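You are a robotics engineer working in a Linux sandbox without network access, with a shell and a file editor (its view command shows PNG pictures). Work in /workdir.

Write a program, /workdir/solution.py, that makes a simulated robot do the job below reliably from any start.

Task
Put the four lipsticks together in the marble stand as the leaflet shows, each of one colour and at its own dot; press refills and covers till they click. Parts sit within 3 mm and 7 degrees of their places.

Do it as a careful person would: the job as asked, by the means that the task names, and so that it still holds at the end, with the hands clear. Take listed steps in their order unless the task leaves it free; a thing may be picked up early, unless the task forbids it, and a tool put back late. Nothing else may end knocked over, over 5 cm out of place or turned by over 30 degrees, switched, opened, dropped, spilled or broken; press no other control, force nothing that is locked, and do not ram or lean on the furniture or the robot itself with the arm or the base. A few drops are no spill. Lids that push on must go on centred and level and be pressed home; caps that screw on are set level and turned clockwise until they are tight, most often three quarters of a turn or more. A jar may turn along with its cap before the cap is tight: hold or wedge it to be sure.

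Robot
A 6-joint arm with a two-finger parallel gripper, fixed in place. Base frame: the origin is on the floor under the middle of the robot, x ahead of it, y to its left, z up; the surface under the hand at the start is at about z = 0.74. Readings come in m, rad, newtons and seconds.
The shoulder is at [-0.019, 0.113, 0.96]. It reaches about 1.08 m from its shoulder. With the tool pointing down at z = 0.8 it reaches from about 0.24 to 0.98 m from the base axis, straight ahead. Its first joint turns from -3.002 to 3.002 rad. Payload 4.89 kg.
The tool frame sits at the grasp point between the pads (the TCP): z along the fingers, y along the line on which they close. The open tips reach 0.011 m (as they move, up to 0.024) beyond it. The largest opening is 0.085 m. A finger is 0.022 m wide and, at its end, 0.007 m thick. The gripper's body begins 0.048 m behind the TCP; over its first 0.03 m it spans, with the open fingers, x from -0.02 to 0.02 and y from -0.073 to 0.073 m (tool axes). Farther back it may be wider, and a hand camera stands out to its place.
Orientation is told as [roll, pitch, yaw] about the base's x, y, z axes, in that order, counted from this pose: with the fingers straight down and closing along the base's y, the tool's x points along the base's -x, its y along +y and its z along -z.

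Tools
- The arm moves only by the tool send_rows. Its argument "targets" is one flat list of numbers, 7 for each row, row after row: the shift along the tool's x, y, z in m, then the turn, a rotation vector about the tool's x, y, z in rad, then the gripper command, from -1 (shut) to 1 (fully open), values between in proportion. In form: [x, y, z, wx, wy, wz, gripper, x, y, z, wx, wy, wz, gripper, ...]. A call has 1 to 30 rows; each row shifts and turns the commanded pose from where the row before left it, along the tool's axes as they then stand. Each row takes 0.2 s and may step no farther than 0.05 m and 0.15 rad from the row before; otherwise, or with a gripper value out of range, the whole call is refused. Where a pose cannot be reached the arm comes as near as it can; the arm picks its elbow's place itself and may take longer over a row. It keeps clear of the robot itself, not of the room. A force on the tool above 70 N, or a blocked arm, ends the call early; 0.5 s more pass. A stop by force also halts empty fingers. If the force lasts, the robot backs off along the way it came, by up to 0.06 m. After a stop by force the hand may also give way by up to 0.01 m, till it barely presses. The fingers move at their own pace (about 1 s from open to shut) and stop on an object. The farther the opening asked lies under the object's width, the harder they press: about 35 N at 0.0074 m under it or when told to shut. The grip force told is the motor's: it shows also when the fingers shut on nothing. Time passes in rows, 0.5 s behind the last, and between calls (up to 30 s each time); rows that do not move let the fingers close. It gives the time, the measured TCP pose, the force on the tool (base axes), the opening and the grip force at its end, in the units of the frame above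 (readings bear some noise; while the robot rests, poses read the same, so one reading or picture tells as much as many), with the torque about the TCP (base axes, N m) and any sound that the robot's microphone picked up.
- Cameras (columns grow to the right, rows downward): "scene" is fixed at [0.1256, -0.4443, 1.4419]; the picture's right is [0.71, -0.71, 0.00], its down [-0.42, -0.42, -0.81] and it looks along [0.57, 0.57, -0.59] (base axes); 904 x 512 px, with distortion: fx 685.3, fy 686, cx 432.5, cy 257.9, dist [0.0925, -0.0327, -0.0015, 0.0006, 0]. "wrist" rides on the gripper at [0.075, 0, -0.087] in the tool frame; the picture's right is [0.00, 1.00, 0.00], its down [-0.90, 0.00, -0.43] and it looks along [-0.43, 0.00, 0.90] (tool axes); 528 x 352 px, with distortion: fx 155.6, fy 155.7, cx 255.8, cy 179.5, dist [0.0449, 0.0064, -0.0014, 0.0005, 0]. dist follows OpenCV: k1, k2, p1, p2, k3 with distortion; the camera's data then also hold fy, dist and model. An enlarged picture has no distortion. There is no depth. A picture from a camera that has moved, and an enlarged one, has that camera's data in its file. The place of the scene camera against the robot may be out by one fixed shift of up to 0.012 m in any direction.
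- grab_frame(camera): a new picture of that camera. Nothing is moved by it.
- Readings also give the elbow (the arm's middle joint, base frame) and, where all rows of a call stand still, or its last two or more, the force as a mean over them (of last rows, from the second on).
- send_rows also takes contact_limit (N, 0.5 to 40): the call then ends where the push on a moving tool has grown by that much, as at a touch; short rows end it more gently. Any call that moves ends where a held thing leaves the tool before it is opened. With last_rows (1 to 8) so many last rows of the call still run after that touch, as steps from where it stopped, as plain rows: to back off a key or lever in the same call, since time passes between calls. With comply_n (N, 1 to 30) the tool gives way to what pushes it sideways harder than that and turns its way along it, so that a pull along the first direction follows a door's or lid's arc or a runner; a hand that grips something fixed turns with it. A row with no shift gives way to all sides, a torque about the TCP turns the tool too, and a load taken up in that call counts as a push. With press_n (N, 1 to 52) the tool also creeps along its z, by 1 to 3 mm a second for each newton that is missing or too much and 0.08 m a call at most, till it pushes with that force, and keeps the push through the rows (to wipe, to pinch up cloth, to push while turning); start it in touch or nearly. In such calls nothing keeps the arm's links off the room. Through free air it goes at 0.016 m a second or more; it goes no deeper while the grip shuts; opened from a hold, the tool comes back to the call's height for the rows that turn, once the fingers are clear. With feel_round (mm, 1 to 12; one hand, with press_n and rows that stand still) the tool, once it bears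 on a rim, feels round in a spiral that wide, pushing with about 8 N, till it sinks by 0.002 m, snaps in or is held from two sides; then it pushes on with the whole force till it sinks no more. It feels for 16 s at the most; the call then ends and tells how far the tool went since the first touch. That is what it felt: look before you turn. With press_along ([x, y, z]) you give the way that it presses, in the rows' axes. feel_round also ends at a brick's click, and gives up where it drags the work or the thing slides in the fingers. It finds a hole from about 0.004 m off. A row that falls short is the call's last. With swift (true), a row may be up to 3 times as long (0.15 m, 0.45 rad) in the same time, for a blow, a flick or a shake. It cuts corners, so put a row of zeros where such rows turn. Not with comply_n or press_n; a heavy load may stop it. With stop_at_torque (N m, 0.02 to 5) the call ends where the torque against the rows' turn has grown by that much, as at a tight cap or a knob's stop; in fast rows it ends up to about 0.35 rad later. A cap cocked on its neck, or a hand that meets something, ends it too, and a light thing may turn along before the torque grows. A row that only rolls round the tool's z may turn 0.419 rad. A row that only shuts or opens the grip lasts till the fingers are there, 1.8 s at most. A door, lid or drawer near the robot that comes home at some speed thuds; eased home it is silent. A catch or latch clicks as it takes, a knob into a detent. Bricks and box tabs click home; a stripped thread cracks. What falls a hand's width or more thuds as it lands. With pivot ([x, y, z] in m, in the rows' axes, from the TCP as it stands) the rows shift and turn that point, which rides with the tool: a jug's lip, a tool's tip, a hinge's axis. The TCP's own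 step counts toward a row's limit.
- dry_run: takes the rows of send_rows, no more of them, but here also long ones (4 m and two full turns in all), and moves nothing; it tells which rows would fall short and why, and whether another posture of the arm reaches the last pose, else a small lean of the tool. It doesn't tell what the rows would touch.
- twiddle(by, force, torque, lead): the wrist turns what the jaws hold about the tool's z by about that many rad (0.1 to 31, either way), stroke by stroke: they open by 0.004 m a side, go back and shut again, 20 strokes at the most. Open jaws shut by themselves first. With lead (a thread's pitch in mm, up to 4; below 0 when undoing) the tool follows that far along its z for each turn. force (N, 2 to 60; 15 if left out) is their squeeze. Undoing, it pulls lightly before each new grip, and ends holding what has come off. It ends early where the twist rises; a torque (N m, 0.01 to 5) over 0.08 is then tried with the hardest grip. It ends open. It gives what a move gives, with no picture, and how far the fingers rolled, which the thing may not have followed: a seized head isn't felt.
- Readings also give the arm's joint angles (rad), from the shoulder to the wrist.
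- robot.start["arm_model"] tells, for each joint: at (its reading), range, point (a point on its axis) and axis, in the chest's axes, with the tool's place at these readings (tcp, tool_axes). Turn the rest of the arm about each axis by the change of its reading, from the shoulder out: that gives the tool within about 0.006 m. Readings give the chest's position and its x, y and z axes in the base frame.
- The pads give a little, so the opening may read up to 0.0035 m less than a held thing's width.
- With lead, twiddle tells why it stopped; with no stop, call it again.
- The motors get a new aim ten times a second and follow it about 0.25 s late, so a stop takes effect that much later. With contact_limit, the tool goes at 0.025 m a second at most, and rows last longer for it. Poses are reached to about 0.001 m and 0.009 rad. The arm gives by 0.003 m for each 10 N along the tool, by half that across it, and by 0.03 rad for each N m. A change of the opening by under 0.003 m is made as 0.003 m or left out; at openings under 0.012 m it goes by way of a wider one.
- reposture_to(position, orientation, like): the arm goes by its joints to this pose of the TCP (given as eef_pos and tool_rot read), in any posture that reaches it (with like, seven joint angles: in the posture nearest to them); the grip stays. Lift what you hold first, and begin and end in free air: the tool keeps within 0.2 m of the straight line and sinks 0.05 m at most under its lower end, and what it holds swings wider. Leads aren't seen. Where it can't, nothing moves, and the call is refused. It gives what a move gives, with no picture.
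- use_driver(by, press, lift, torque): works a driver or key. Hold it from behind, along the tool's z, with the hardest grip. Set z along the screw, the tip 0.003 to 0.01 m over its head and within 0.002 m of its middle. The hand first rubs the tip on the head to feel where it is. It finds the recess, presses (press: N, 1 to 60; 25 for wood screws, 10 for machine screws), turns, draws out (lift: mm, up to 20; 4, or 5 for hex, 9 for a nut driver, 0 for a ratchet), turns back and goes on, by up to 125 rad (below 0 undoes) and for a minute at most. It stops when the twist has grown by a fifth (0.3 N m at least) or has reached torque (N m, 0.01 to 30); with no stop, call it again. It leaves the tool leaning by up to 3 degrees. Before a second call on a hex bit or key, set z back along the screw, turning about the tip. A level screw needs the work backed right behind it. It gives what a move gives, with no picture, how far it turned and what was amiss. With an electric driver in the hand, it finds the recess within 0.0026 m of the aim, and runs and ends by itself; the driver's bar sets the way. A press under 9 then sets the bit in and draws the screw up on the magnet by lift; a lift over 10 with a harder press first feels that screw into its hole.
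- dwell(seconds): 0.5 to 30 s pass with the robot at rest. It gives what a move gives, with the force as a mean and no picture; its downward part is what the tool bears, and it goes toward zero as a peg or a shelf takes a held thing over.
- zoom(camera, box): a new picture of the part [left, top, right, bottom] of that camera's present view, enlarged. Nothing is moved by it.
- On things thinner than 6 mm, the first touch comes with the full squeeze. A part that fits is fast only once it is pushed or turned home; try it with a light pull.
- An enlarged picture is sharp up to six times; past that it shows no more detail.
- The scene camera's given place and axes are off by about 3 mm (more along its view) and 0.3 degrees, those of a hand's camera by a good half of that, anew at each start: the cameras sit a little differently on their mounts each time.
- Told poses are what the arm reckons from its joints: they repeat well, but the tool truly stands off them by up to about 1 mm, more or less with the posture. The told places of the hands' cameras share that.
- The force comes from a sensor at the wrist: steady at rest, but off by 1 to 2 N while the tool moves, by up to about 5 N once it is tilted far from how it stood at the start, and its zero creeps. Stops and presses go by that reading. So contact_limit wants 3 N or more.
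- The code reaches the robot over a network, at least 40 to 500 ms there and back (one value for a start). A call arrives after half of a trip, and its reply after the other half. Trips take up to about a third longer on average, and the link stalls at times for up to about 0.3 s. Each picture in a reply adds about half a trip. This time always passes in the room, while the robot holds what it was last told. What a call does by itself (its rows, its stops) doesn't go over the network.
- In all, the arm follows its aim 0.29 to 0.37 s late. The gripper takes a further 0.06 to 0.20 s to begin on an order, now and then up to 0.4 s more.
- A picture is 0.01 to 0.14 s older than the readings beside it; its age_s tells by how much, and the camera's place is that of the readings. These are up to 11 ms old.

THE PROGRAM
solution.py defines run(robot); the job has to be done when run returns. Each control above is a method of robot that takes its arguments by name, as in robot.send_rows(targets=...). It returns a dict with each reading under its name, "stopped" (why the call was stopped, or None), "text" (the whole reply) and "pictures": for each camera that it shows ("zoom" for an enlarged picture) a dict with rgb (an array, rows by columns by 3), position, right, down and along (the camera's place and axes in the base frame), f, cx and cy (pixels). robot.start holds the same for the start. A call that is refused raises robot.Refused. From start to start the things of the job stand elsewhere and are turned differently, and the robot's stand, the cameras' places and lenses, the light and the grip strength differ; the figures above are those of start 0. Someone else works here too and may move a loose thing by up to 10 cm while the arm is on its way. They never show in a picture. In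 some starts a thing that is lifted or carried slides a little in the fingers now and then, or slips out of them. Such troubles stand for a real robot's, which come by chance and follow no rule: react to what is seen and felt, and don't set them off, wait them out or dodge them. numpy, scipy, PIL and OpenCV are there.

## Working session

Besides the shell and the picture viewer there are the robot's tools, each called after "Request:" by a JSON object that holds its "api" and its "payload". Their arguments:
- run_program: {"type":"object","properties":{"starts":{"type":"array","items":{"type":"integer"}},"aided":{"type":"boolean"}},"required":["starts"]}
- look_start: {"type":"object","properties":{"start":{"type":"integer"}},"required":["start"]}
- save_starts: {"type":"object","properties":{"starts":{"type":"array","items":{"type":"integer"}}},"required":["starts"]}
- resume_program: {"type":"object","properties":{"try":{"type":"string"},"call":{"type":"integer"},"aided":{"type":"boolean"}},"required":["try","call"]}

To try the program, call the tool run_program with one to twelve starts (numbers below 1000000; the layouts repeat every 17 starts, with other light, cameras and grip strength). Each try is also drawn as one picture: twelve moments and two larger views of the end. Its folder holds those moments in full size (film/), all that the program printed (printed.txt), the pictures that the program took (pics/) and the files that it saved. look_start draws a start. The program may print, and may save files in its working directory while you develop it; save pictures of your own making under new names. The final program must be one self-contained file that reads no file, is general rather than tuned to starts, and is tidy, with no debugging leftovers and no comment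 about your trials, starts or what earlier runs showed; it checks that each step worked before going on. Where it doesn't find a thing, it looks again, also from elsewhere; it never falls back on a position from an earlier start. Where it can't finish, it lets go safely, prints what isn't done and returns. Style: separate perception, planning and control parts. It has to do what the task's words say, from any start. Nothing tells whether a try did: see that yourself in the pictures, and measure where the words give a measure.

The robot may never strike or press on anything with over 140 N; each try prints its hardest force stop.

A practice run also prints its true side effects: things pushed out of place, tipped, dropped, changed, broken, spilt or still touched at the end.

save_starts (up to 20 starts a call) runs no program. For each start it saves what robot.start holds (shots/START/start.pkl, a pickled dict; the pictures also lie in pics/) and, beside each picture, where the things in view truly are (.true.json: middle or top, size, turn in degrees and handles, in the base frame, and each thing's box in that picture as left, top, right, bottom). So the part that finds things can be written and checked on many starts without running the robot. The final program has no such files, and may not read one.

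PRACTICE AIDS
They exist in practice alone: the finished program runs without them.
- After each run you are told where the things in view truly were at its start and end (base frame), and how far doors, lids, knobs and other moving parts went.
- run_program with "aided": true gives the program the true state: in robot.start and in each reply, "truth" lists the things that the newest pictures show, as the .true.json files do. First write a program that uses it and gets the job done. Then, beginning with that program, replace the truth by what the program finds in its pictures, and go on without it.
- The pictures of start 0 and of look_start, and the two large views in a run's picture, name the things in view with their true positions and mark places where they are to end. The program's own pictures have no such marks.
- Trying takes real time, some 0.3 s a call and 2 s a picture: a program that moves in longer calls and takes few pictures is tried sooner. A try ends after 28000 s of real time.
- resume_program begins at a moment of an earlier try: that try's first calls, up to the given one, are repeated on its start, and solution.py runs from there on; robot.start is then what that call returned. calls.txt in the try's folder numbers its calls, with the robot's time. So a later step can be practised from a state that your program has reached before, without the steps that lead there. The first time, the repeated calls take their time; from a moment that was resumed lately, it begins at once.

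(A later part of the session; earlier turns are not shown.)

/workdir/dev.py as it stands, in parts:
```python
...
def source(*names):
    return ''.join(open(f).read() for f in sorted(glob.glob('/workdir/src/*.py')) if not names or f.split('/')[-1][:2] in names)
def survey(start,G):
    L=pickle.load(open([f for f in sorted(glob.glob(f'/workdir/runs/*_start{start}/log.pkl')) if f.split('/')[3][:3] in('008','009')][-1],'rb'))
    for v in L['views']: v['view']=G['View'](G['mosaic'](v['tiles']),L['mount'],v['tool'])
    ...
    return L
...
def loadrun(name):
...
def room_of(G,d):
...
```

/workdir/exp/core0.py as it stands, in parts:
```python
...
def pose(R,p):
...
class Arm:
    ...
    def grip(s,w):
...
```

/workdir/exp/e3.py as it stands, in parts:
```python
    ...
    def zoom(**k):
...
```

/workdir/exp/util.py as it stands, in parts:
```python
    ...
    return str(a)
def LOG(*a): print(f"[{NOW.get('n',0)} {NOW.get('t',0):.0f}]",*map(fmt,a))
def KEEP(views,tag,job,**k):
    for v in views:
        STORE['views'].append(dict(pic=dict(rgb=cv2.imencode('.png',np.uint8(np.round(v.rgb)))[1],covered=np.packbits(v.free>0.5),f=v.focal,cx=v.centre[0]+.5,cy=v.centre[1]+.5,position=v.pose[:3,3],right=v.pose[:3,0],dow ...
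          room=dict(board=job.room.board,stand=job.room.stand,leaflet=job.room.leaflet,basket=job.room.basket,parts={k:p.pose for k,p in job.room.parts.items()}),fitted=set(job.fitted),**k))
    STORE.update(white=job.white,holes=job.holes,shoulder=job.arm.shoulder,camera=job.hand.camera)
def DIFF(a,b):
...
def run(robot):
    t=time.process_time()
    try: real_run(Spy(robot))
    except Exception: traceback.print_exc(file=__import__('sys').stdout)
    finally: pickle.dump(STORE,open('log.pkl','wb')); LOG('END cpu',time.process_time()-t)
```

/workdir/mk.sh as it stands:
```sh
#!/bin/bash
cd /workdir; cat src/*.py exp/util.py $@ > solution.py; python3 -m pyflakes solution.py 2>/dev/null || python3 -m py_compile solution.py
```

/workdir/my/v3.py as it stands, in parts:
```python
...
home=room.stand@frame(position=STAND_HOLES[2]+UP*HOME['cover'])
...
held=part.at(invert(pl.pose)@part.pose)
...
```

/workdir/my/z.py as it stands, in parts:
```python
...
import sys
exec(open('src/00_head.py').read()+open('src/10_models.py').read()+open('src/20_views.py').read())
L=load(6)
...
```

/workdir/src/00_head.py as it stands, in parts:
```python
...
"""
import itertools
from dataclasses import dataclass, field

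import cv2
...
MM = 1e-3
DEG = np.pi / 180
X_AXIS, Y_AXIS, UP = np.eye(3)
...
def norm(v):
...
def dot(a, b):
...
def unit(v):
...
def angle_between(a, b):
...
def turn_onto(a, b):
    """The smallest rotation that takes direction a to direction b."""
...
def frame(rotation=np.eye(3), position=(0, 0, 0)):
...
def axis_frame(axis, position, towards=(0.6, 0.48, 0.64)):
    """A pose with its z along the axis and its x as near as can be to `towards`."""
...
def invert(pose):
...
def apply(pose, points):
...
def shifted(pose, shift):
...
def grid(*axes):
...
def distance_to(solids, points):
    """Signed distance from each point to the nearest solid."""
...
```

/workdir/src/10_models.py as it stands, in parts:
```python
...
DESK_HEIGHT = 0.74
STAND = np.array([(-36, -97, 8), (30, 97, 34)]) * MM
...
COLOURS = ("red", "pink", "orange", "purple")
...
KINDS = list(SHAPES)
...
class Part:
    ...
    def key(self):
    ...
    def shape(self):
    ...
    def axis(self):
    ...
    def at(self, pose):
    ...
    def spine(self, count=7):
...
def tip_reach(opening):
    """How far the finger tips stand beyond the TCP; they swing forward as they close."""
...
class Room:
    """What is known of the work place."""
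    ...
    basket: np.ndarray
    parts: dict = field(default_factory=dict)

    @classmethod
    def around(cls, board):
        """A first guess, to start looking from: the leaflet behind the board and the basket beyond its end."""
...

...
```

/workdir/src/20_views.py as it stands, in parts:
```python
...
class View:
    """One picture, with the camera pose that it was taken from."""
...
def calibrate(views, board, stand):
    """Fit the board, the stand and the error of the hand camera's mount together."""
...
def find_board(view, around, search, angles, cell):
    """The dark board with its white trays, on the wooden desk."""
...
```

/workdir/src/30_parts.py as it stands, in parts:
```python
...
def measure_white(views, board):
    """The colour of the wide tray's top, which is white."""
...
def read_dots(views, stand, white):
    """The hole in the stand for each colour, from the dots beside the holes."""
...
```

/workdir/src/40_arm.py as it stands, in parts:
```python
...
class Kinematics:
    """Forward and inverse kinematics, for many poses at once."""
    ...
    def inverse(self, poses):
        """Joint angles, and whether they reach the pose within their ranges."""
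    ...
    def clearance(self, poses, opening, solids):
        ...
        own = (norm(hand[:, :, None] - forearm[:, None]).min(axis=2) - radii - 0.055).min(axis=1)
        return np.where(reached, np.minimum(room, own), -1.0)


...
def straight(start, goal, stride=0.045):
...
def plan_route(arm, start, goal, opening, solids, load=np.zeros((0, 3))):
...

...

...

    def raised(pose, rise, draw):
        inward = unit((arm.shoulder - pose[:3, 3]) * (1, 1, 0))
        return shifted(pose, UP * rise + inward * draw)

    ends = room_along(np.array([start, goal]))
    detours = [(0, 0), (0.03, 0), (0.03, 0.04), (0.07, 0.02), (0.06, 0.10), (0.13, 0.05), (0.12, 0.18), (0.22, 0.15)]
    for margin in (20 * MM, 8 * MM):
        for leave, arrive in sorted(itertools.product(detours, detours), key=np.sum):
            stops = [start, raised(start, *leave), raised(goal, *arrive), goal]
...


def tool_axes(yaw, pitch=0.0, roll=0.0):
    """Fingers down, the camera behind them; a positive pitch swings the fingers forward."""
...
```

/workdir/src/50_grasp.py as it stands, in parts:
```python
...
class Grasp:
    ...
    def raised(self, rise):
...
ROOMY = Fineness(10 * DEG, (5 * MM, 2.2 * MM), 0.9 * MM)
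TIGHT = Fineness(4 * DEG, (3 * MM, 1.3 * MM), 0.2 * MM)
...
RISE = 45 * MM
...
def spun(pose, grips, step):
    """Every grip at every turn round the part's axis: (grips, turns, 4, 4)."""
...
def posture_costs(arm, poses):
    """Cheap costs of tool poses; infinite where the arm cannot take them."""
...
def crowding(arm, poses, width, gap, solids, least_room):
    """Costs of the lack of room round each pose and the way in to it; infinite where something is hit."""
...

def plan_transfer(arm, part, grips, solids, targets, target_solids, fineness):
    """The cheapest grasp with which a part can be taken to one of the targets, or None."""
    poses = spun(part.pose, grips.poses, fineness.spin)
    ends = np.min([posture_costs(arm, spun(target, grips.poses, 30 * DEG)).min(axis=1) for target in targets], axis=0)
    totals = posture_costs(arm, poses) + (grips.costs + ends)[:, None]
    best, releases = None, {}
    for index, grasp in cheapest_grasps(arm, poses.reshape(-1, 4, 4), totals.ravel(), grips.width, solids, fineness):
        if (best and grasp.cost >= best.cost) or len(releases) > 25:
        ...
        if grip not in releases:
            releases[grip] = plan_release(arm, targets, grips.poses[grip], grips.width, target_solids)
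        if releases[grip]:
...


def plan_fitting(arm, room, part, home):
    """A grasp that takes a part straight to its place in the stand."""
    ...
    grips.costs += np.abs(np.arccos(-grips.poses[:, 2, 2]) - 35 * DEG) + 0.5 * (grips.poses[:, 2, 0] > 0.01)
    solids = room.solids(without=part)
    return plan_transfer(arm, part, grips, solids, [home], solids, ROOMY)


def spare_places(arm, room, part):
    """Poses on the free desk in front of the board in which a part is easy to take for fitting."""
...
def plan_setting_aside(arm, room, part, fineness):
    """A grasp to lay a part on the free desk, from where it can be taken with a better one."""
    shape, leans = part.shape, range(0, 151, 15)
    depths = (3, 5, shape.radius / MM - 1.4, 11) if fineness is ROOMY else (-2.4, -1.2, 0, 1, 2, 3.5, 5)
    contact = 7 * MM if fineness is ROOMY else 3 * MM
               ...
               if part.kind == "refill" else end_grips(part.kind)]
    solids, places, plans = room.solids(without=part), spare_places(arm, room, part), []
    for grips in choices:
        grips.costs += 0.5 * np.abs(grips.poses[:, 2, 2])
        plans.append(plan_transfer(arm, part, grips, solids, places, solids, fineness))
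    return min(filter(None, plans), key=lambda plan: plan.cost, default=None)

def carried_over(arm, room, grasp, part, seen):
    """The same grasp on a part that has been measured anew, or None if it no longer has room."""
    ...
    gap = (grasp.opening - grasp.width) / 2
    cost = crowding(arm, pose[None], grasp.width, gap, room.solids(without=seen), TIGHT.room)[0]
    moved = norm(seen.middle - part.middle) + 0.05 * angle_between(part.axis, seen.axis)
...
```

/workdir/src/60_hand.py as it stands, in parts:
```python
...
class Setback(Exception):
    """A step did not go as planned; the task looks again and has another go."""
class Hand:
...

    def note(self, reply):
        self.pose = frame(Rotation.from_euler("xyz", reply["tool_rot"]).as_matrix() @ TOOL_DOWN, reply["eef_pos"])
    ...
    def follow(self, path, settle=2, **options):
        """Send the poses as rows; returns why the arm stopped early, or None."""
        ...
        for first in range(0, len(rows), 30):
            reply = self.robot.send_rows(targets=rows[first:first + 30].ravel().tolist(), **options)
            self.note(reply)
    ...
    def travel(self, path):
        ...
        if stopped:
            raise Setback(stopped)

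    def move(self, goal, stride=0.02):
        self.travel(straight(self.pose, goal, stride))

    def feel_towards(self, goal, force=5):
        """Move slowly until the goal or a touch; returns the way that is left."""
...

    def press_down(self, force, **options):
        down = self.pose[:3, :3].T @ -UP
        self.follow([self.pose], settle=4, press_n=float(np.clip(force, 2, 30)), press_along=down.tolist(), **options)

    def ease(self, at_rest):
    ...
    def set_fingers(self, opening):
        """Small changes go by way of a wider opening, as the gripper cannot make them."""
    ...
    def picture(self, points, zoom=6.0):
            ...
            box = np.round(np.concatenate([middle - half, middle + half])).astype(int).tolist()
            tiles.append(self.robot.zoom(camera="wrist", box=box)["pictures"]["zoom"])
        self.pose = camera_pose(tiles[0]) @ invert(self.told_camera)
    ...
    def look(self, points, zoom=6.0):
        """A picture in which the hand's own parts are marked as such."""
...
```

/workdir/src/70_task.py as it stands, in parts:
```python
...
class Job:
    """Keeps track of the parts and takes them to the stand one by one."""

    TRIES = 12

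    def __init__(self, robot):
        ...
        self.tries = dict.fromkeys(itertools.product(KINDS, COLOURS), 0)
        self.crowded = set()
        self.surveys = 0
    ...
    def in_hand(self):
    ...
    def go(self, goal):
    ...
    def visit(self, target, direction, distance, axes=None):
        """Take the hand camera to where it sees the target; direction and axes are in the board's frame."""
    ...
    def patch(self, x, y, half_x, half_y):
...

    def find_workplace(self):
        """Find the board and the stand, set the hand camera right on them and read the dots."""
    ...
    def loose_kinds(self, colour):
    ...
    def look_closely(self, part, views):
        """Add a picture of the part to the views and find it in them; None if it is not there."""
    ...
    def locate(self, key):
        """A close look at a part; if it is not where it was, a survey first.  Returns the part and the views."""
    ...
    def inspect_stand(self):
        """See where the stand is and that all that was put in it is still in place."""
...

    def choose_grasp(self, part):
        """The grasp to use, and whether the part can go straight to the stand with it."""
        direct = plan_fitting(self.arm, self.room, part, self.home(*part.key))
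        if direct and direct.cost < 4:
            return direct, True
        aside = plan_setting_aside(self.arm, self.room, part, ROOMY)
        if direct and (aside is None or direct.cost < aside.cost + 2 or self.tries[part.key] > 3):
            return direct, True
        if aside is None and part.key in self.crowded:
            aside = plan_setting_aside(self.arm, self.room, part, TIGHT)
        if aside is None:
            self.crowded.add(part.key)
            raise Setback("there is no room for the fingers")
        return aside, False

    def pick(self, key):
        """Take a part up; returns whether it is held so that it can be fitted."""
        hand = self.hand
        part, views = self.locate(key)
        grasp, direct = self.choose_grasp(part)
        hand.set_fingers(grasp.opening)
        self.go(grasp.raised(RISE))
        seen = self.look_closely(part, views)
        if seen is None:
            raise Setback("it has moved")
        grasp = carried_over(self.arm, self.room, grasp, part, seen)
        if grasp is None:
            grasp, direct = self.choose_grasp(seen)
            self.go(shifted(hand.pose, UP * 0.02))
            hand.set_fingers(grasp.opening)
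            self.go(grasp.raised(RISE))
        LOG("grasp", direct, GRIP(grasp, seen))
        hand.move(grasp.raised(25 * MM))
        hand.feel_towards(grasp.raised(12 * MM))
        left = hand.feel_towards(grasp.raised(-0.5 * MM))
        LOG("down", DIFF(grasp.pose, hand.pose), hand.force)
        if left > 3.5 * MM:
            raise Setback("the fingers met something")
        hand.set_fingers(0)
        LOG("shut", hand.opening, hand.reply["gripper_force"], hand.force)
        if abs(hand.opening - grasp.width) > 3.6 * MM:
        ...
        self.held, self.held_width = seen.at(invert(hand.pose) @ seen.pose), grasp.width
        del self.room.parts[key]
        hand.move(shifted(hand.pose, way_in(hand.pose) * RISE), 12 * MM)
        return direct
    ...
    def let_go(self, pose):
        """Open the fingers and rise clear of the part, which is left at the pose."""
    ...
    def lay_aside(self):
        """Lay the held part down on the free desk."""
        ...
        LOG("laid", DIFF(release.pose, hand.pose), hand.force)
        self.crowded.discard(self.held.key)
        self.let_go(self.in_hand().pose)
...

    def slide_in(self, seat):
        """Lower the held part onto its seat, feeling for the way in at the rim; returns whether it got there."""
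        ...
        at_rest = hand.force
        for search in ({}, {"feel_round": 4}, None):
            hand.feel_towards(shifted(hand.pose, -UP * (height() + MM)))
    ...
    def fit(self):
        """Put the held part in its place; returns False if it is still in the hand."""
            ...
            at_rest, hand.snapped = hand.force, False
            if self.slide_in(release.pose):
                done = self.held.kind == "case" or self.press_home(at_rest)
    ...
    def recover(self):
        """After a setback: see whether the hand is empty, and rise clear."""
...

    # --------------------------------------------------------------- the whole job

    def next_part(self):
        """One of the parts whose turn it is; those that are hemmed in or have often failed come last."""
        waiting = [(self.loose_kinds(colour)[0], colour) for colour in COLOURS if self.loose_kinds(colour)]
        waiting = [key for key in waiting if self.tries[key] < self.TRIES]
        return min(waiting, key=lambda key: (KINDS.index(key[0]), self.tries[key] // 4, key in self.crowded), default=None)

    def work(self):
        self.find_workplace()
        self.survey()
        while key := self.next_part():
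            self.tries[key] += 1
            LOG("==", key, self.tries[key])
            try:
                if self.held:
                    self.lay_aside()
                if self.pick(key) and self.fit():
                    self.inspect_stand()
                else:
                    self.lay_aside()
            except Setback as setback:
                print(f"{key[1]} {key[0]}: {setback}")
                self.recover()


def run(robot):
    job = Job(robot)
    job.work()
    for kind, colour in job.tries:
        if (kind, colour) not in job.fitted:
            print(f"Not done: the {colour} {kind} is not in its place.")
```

```bash
cd /workdir && python3 - <<'EOF'
import re
def sub(f,a,b,n=1):
    s=open(f).read(); assert s.count(a)>=1,(f,a); s=s.replace(a,b) if n==0 else s.replace(a,b,n); open(f,'w').write(s)
f='src/40_arm.py'
sub(f,"        return np.where(reached, np.minimum(room, own), -1.0)","        return np.where(reached & (own > 3 * MM), room, -1.0)")
sub(f,'''    def raised(pose, rise, draw):
        inward = unit((arm.shoulder - pose[:3, 3]) * (1, 1, 0))
        return shifted(pose, UP * rise + inward * draw)
''','''    def raised(pose, rise, draw, straighten):
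        inward = unit((arm.shoulder - pose[:3, 3]) * (1, 1, 0))
        rotation = turn_onto(pose[:3, 2], -UP) if straighten else np.eye(3)
        return frame(rotation @ pose[:3, :3], pose[:3, 3] + UP * rise + inward * draw)
''')
sub(f,"    detours = [(0, 0), (0.03, 0), (0.03, 0.04), (0.07, 0.02), (0.06, 0.10), (0.13, 0.05), (0.12, 0.18), (0.22, 0.15)]\n",
"""    detours = [(0, 0, False), (0.03, 0, False), (0.03, 0.04, False), (0.07, 0.02, False), (0.06, 0.10, False),
               (0.13, 0.05, False), (0.12, 0.18, False), (0.07, 0.04, True), (0.13, 0.14, True), (0.22, 0.15, True)]
""")
sub(f,"for leave, arrive in sorted(itertools.product(detours, detours), key=np.sum):","for leave, arrive in sorted(itertools.product(detours, detours), key=lambda pair: np.sum(pair @ np.array([1, 1, 0.1]))):")

f='src/50_grasp.py'
sub(f,'''def plan_transfer(arm, part, grips, solids, targets, target_solids, fineness):
    """The cheapest grasp with which a part can be taken to one of the targets, or None."""
    poses = spun(part.pose, grips.poses, fineness.spin)
''','''def plan_transfer(arm, room, part, grips, targets, fineness):
    """The cheapest grasp with which a part can be taken to one of the targets, or None."""
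    poses, solids = spun(part.pose, grips.poses, fineness.spin), room.solids(without=part)
''')
sub(f,'''    best, releases = None, {}
''','''    for tried in room.grasps_tried[part.key]:
        totals += 1.5 * ((norm((poses - tried)[..., :3, 3]) < 15 * MM) & (norm((poses - tried)[..., :3, :3]).max(axis=-1) < 0.3))
    best, releases = None, {}
''')
sub(f,"grips.poses[grip], grips.width, target_solids)","grips.poses[grip], grips.width, solids)")
sub(f,'''    solids = room.solids(without=part)
    return plan_transfer(arm, part, grips, solids, [home], solids, ROOMY)''','''    return plan_transfer(arm, room, part, grips, [home], ROOMY)''')
sub(f,"(-2.4, -1.2, 0, 1, 2, 3.5, 5)","(-1.2, 0, 1, 2, 3.5, 5)")
sub(f,"    solids, places, plans = room.solids(without=part), spare_places(arm, room, part), []","    places, plans = spare_places(arm, room, part), []")
sub(f,"plan_transfer(arm, part, grips, solids, places, solids, fineness)","plan_transfer(arm, room, part, grips, places, fineness)")
sub(f,'''def carried_over(''','''def plan_rolling(arm, room, part):
    """A stroke of the shut finger tips that rolls a lying part towards open space: its two poses, or None."""
    if abs(part.axis[2]) > 0.35:
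        return None
    radius, solids = part.shape.radius, room.solids(without=part)
    hub = apply(part.pose, UP * part.shape.grip.mean())
    ways, steps = unit(np.cross(UP, part.axis)) * [[1], [-1]], np.arange(0, 50, 2) * MM
    gaps = distance_to(solids, part.spine() + (steps[:, None, None] * ways)[:, :, None]).min(axis=2)
    runs = np.cumprod(gaps > np.minimum(gaps[0], radius) - 1.5 * MM, axis=0).sum(axis=0) * 2 * MM
    side = np.argmax(runs + distance_to(solids, hub + UP * radius + ways * 12 * MM))
    way, strokes = ways[side], []
    for lean, lead, flip in grid(np.arange(-10, 26, 5) * DEG, np.array([8, 5, 2, -1, -4]) * MM, (1, -1)):
        along = -UP * np.cos(lean) - way * np.sin(lean)
        along = unit(along - part.axis * dot(along, part.axis))
        forward = unit(way - along * dot(way, along))
        travel = min(lead + 8 * MM, runs[side] - 4 * MM)
        start = axis_frame(along, hub - along * (radius + tip_reach(0)) - forward * lead, flip * forward)
        poses = np.array([start, shifted(start, (way + forward) * travel)])
        cost = np.sum(crowding(arm, poses, 0, 0, solids, MM) + posture_costs(arm, poses)) + 3 * abs(lean) - travel / (3 * MM)
        if np.isfinite(cost) and travel > 3 * MM:
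            strokes.append((cost, poses))
    return min(strokes, key=lambda stroke: stroke[0])[1] if strokes else None


def carried_over(''')
f='src/10_models.py'
sub(f,"    parts: dict = field(default_factory=dict)\n","    parts: dict = field(default_factory=dict)\n    grasps_tried: dict = field(default_factory=lambda: defaultdict(list))\n")
sub('src/00_head.py',"import itertools\n","import itertools\nfrom collections import Counter, defaultdict\n")

f='src/60_hand.py'
sub(f,'''    def note(self, reply):''','''    def ask(self, control, **arguments):
        try:
            return getattr(self.robot, control)(**arguments)
        except self.robot.Refused as refusal:
            raise Setback(f"{control} was refused: {refusal}") from refusal

    def note(self, reply):''')
sub(f,'self.robot.send_rows(targets=','self.ask("send_rows", targets=')
sub(f,'self.robot.zoom(camera="wrist", box=box)','self.ask("zoom", camera="wrist", box=box)')
sub(f,'''            raise Setback(stopped)
''','''            raise Setback(stopped)
        if norm((self.pose - path[-1])[:3, 3]) > 10 * MM or norm((self.pose - path[-1])[:3, :3]).max() > 0.1:
            raise Setback("the arm fell short")
''')
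sub(f,'''    def press_down(self, force, **options):
        down = self.pose[:3, :3].T @ -UP
        self.follow([self.pose], settle=4, press_n=float(np.clip(force, 2, 30)), press_along=down.tolist(), **options)
''','''    def press_down(self, force, stroke=(0, 0, 0), **options):
        """Bear down with a force, standing still or making a stroke."""
        path, down = straight(self.pose, shifted(self.pose, stroke), 2.5 * MM), self.pose[:3, :3].T @ -UP
        self.follow(path, settle=4, press_n=float(np.clip(force, 2, 30)), press_along=down.tolist(), **options)
''')

f='src/70_task.py'
s=open(f).read()
s=s.replace("self.crowded = set()","self.crowded = Counter()")
a=s.index("    def find_workplace"); b=s.index("    def survey")
s=s[:a]+'''    def find_workplace(self, farther):
        """Find the board and the stand, set the hand camera right on them and read the dots."""
        hand = self.hand
        scene = View(hand.ask("grab_frame", camera="scene")["pictures"]["scene"])
        board, _ = find_board(scene, frame(position=(0.2, 0, DESK_HEIGHT)), 0.85, np.arange(-180, 180, 5) * DEG, 12 * MM)
        self.room = room = Room.around(find_board(scene, board, 0.03, np.arange(-5, 5.1, 1) * DEG, 4 * MM)[0])
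        self.visit(apply(room.board, (-0.04, 0, 0)), -UP, 0.38 + farther, tool_axes(0, 15 * DEG))
        wide = hand.look(self.patch(0, 0, 0.15, 0.42), 1.3)
        self.room = room = Room.around(find_board(wide, room.board, 0.04 + farther, np.arange(-4, 4.1, 0.5) * DEG, 3 * MM)[0])
        views = [hand.look(self.patch(0, 0, 0.05, 0.16), 4)]
        for direction, axes in (((0, 0.4, -1), tool_axes(70 * DEG)), ((1.2, 0, -1), tool_axes(0, 45 * DEG)),
                                ((0, -0.4, -1), tool_axes(-70 * DEG))):
            self.visit(apply(room.board, UP * STAND[1, 2]), direction, 0.22 + farther, axes)
            views.append(hand.look(self.patch(0, 0, 0.05, 0.16), 3))
        board, stand, mount, share = calibrate(views, room.board, room.stand)
        LOG("calibration", board[:3, 3], mount[:3, 3] * 1e3, share)
        if share < 0.6:
            raise Setback("the board and the stand were not made out")
        room.board, room.stand, hand.mount = board, stand, mount
        self.white = measure_white(views, board)
        self.holes = read_dots(views, stand, self.white)
        self.survey()

'''+s[b:]
a=s.index("    def choose_grasp"); b=s.index("        hand.set_fingers(grasp.opening)\n        self.go(grasp.raised(RISE))\n        seen")
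s=s[:a]+'''    def choose_grasp(self, part):
        """The grasp to use, if any has room, and whether the part can go straight to the stand with it."""
        direct = plan_fitting(self.arm, self.room, part, self.home(*part.key))
        if direct and direct.cost < 4:
            return direct, True
        aside = plan_setting_aside(self.arm, self.room, part, ROOMY)
        if direct and (aside is None or direct.cost < aside.cost + 2 or self.tries[part.key] % 4 == 0):
            return direct, True
        if aside is None and self.crowded[part.key] % 2:
            aside = plan_setting_aside(self.arm, self.room, part, TIGHT)
        if aside is None or aside.tight:
            self.crowded[part.key] += 1
        return aside, False

    def roll(self, part, views, stroke):
        """Roll a lying part a little way under the finger tips."""
        hand, (start, end) = self.hand, stroke
        hand.set_fingers(0)
        self.go(shifted(start, UP * RISE))
        seen = self.look_closely(part, views)
        if seen is None or norm(seen.middle - part.middle) > 2 * MM:
            raise Setback("it has moved")
        hand.move(shifted(start, UP * 12 * MM), 12 * MM)
        at_rest = hand.force
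        hand.feel_towards(shifted(start, -UP * 2 * MM), 3)
        LOG("touch", DIFF(start, hand.pose), hand.force - at_rest)
        if hand.pose[2, 3] < start[2, 3] + 3 * MM:
            hand.press_down(at_rest[2] + 5, (end - start)[:3, 3])
            LOG("rolled", DIFF(start, end), DIFF(end, hand.pose), hand.force - at_rest)
            self.room.parts[part.key] = seen.at(shifted(seen.pose, (end - start)[:3, 3] * (0.5, 0.5, 0)))
        hand.move(shifted(hand.pose, UP * RISE), 8 * MM)

    def make_room(self, part, views):
        """Roll a hemmed-in part into the open, or else take its nearest loose neighbour away."""
        stroke = plan_rolling(self.arm, self.room, part)
        if stroke is not None:
            return self.roll(part, views, stroke)
        gaps = {key: distance_to(other.solids(), part.spine()).min() for key, other in self.room.parts.items()
                if key != part.key and key not in self.fitted}
        if gaps and min(gaps.values()) < 0.04:
            neighbour, views = self.locate(min(gaps, key=gaps.get))
            self.pick(neighbour, views, *self.choose_grasp(neighbour))
            self.lay_aside()

    def pick(self, part, views, grasp, direct):
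        """Take a part up; returns whether it is held so that it can be fitted."""
        hand = self.hand
        if grasp is None:
            raise Setback("there is no room for the fingers")
        self.room.grasps_tried[part.key].append(grasp.pose)
'''+s[b:]
s=s.replace('''            grasp, direct = self.choose_grasp(seen)
            self.go(shifted(hand.pose, UP * 0.02))
            hand.set_fingers(grasp.opening)
            self.go(grasp.raised(RISE))
''','''            raise Setback("it has shifted")
''')
s=s.replace("del self.room.parts[key]\n        hand.move","del self.room.parts[part.key]\n        hand.move")
s=s.replace("self.crowded.discard(self.held.key)","self.crowded[self.held.key] = 0")
s=s.replace('for search in ({}, {"feel_round": 4}, None):','for search in ({}, {"feel_round": spiral}, None):').replace("def slide_in(self, seat):","def slide_in(self, seat, spiral):").replace("if self.slide_in(release.pose):","if self.slide_in(release.pose, 4 + attempt):")
a=s.index("    # --------------------------------------------------------------- the whole job")
s=s[:a]+'''    # --------------------------------------------------------------- the whole job

    def attempt(self, name, step, *arguments):
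        """Take a step; after a setback, say so and get clear.  Returns whether the step went through."""
        try:
            step(*arguments)
            return True
        except Setback as setback:
            print(f"{name}: {setback}")
            LOG("SETBACK", name, setback)
            self.recover()
            return False

    def next_part(self):
        """One of the parts whose turn it is; those that are hemmed in or have often failed come last."""
        waiting = [(self.loose_kinds(colour)[0], colour) for colour in COLOURS if self.loose_kinds(colour)]
        waiting = [key for key in waiting if self.tries[key] < self.TRIES]
        return min(waiting, key=lambda key: (KINDS.index(key[0]), self.tries[key] // 4, self.crowded[key] > 0), default=None)

    def advance(self, key):
        """Bring a part nearer to its place: fit it, lay it down handier, or make room round it."""
        self.tries[key] += 1
        LOG("==", key, self.tries[key])
        if self.held:
            self.lay_aside()
        part, views = self.locate(key)
        grasp, direct = self.choose_grasp(part)
        if grasp is None:
            if self.crowded[key] > 1:
                self.make_room(part, views)
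        elif self.pick(part, views, grasp, direct) and self.fit():
            self.inspect_stand()
        else:
            self.lay_aside()

    def set_down_here(self):
        """The last resort with a part in the hand: lower it until it rests, and let go."""
        self.hand.feel_towards(shifted(self.hand.pose, UP * (self.room.board[2, 3] - self.hand.pose[2, 3])))
        self.let_go(self.in_hand().pose)

    def work(self):
        if not any(self.attempt("work place", self.find_workplace, farther) for farther in (0, 0.03, 0.06)):
            return
        while key := self.next_part():
            self.attempt(f"{key[1]} {key[0]}", self.advance, key)
        for step in (self.lay_aside, self.set_down_here):
            if self.held:
                self.attempt("letting go", step)


def run(robot):
    job = Job(robot)
    job.work()
    for kind, colour in job.tries:
        if (kind, colour) not in job.fitted:
            print(f"Not done: the {colour} {kind} is not in its place.")
'''
s=s.replace("TRIES = 12","TRIES = 16")
s=s.replace('''        if aside is None and self.crowded[part.key] % 2:
            aside = plan_setting_aside(self.arm, self.room, part, TIGHT)
        if aside is None or aside.tight:
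            self.crowded[part.key] += 1
''','''        if aside is None:
            self.crowded[part.key] += 1
            if self.crowded[part.key] % 2 == 0:
                aside = plan_setting_aside(self.arm, self.room, part, TIGHT)
''')
open(f,'w').write(s)

f='exp/util.py'
sub(f,'''def LOG(*a): print(f"[{NOW.get('n',0)} {NOW.get('t',0):.0f}]",*map(fmt,a))''','''def LOG(*a): print(f"[{NOW.get('n',0)} {NOW.get('t',0):.0f}]",*map(fmt,a),file=open('log.txt','a'))''')
sub(f,"fitted=set(job.fitted),**k))","fitted=set(job.fitted),truth=NOW.get('truth'),**k))")
sub(f,"except Exception: traceback.print_exc(file=__import__('sys').stdout)","except Exception: traceback.print_exc(file=__import__('sys').stdout); LOG(traceback.format_exc())")
EOF
cat > my/v5.py <<'EOF'
from dev import *
exec(source('00','10','20','30','40','50'))
L=loadrun('019_start1'); arm=Kinematics(L['shoulder'])
for n in (497,516):
  d=[d for d in L['views'] if d['n']==n][-1]
  room=room_of(globals(),d); part=Part(*d['key'],d['pose'])
  for k in range(5):
    room.parts[part.key]=part
    print(np.round(apply(invert(room.basket),part.middle)*1e3,1),end=' ')
    for F in (ROOMY,TIGHT):
      p=plan_setting_aside(arm,room,part,F); print(p and round(p.cost,1),end=' ')
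    s=plan_rolling(arm,room,part)
    if s is None: print('none'); break
    print('lean',round(angle_between(s[0][:3,2],-UP)/DEG),np.round((s[1]-s[0])[:3,3]*1e3,1), np.round(arm.inverse(s[0])[0],2))
    part=part.at(shifted(part.pose,(s[1]-s[0])[:3,3]*(.5,.5,0)))
EOF
./py my/v5.py; ./py my/v3.py | head -3; ./mk.sh
```

```text
[   2.6 -112.2    8.9] None None lean 25 [  0.2 -19.1  -4.2] [ 0.65  1.28  0.58  2.13  1.22 -0.88]
[   2.6 -121.7    8.9] None 7.3 lean 25 [  0.3 -30.5  -6.8] [ 0.65  1.26  0.61  2.14  1.22 -0.89]
[   2.8 -137.     8.9] None 5.2 lean 20 [  0.3 -31.   -5.5] [ 0.65  1.26  0.57  2.05  1.29 -0.9 ]
[   2.9 -152.5    8.9] 4.3 3.5 none
[   3.1 -109.     8.9] None None lean 25 [ -0.4 -13.3  -3. ] [ 0.65  1.27  0.6   2.16  1.24 -0.84]
[   2.9 -115.6    8.9] None 8.0 lean 25 [ -0.8 -24.8  -5.5] [ 0.65  1.26  0.61  2.16  1.24 -0.84]
[   2.5 -128.     8.9] None 6.4 lean 20 [ -1.  -31.   -5.5] [ 0.66  1.28  0.54  2.04  1.3  -0.85]
[   2.  -143.5    8.9] None 4.4 lean 15 [ -1.  -31.4  -4.1] [ 0.67  1.29  0.49  1.95  1.37 -0.85]
[   1.5 -159.2    8.9] 3.4 3.2 lean 10 [ 0.6 19.8  1.7] [ 0.67  1.27  0.51  1.89  1.44 -0.86]
(array([ 0.38439453,  0.44490663,  2.49175848,  3.14759364,  2.33326708,
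       -1.87471609]), np.True_) (array([0.55721534, 0.53844362, 1.92204329, 3.01052998, 2.16347171,
       0.73884981]), np.True_)
```

```bash
cd /workdir && sed -i 's/room.solids(without=seen), TIGHT.room)\[0\]/room.solids(without=seen), -0.4 * MM)[0]/' src/50_grasp.py && ./mk.sh && ./py my/v3.py | sed -n 4p
```

```text
False
```

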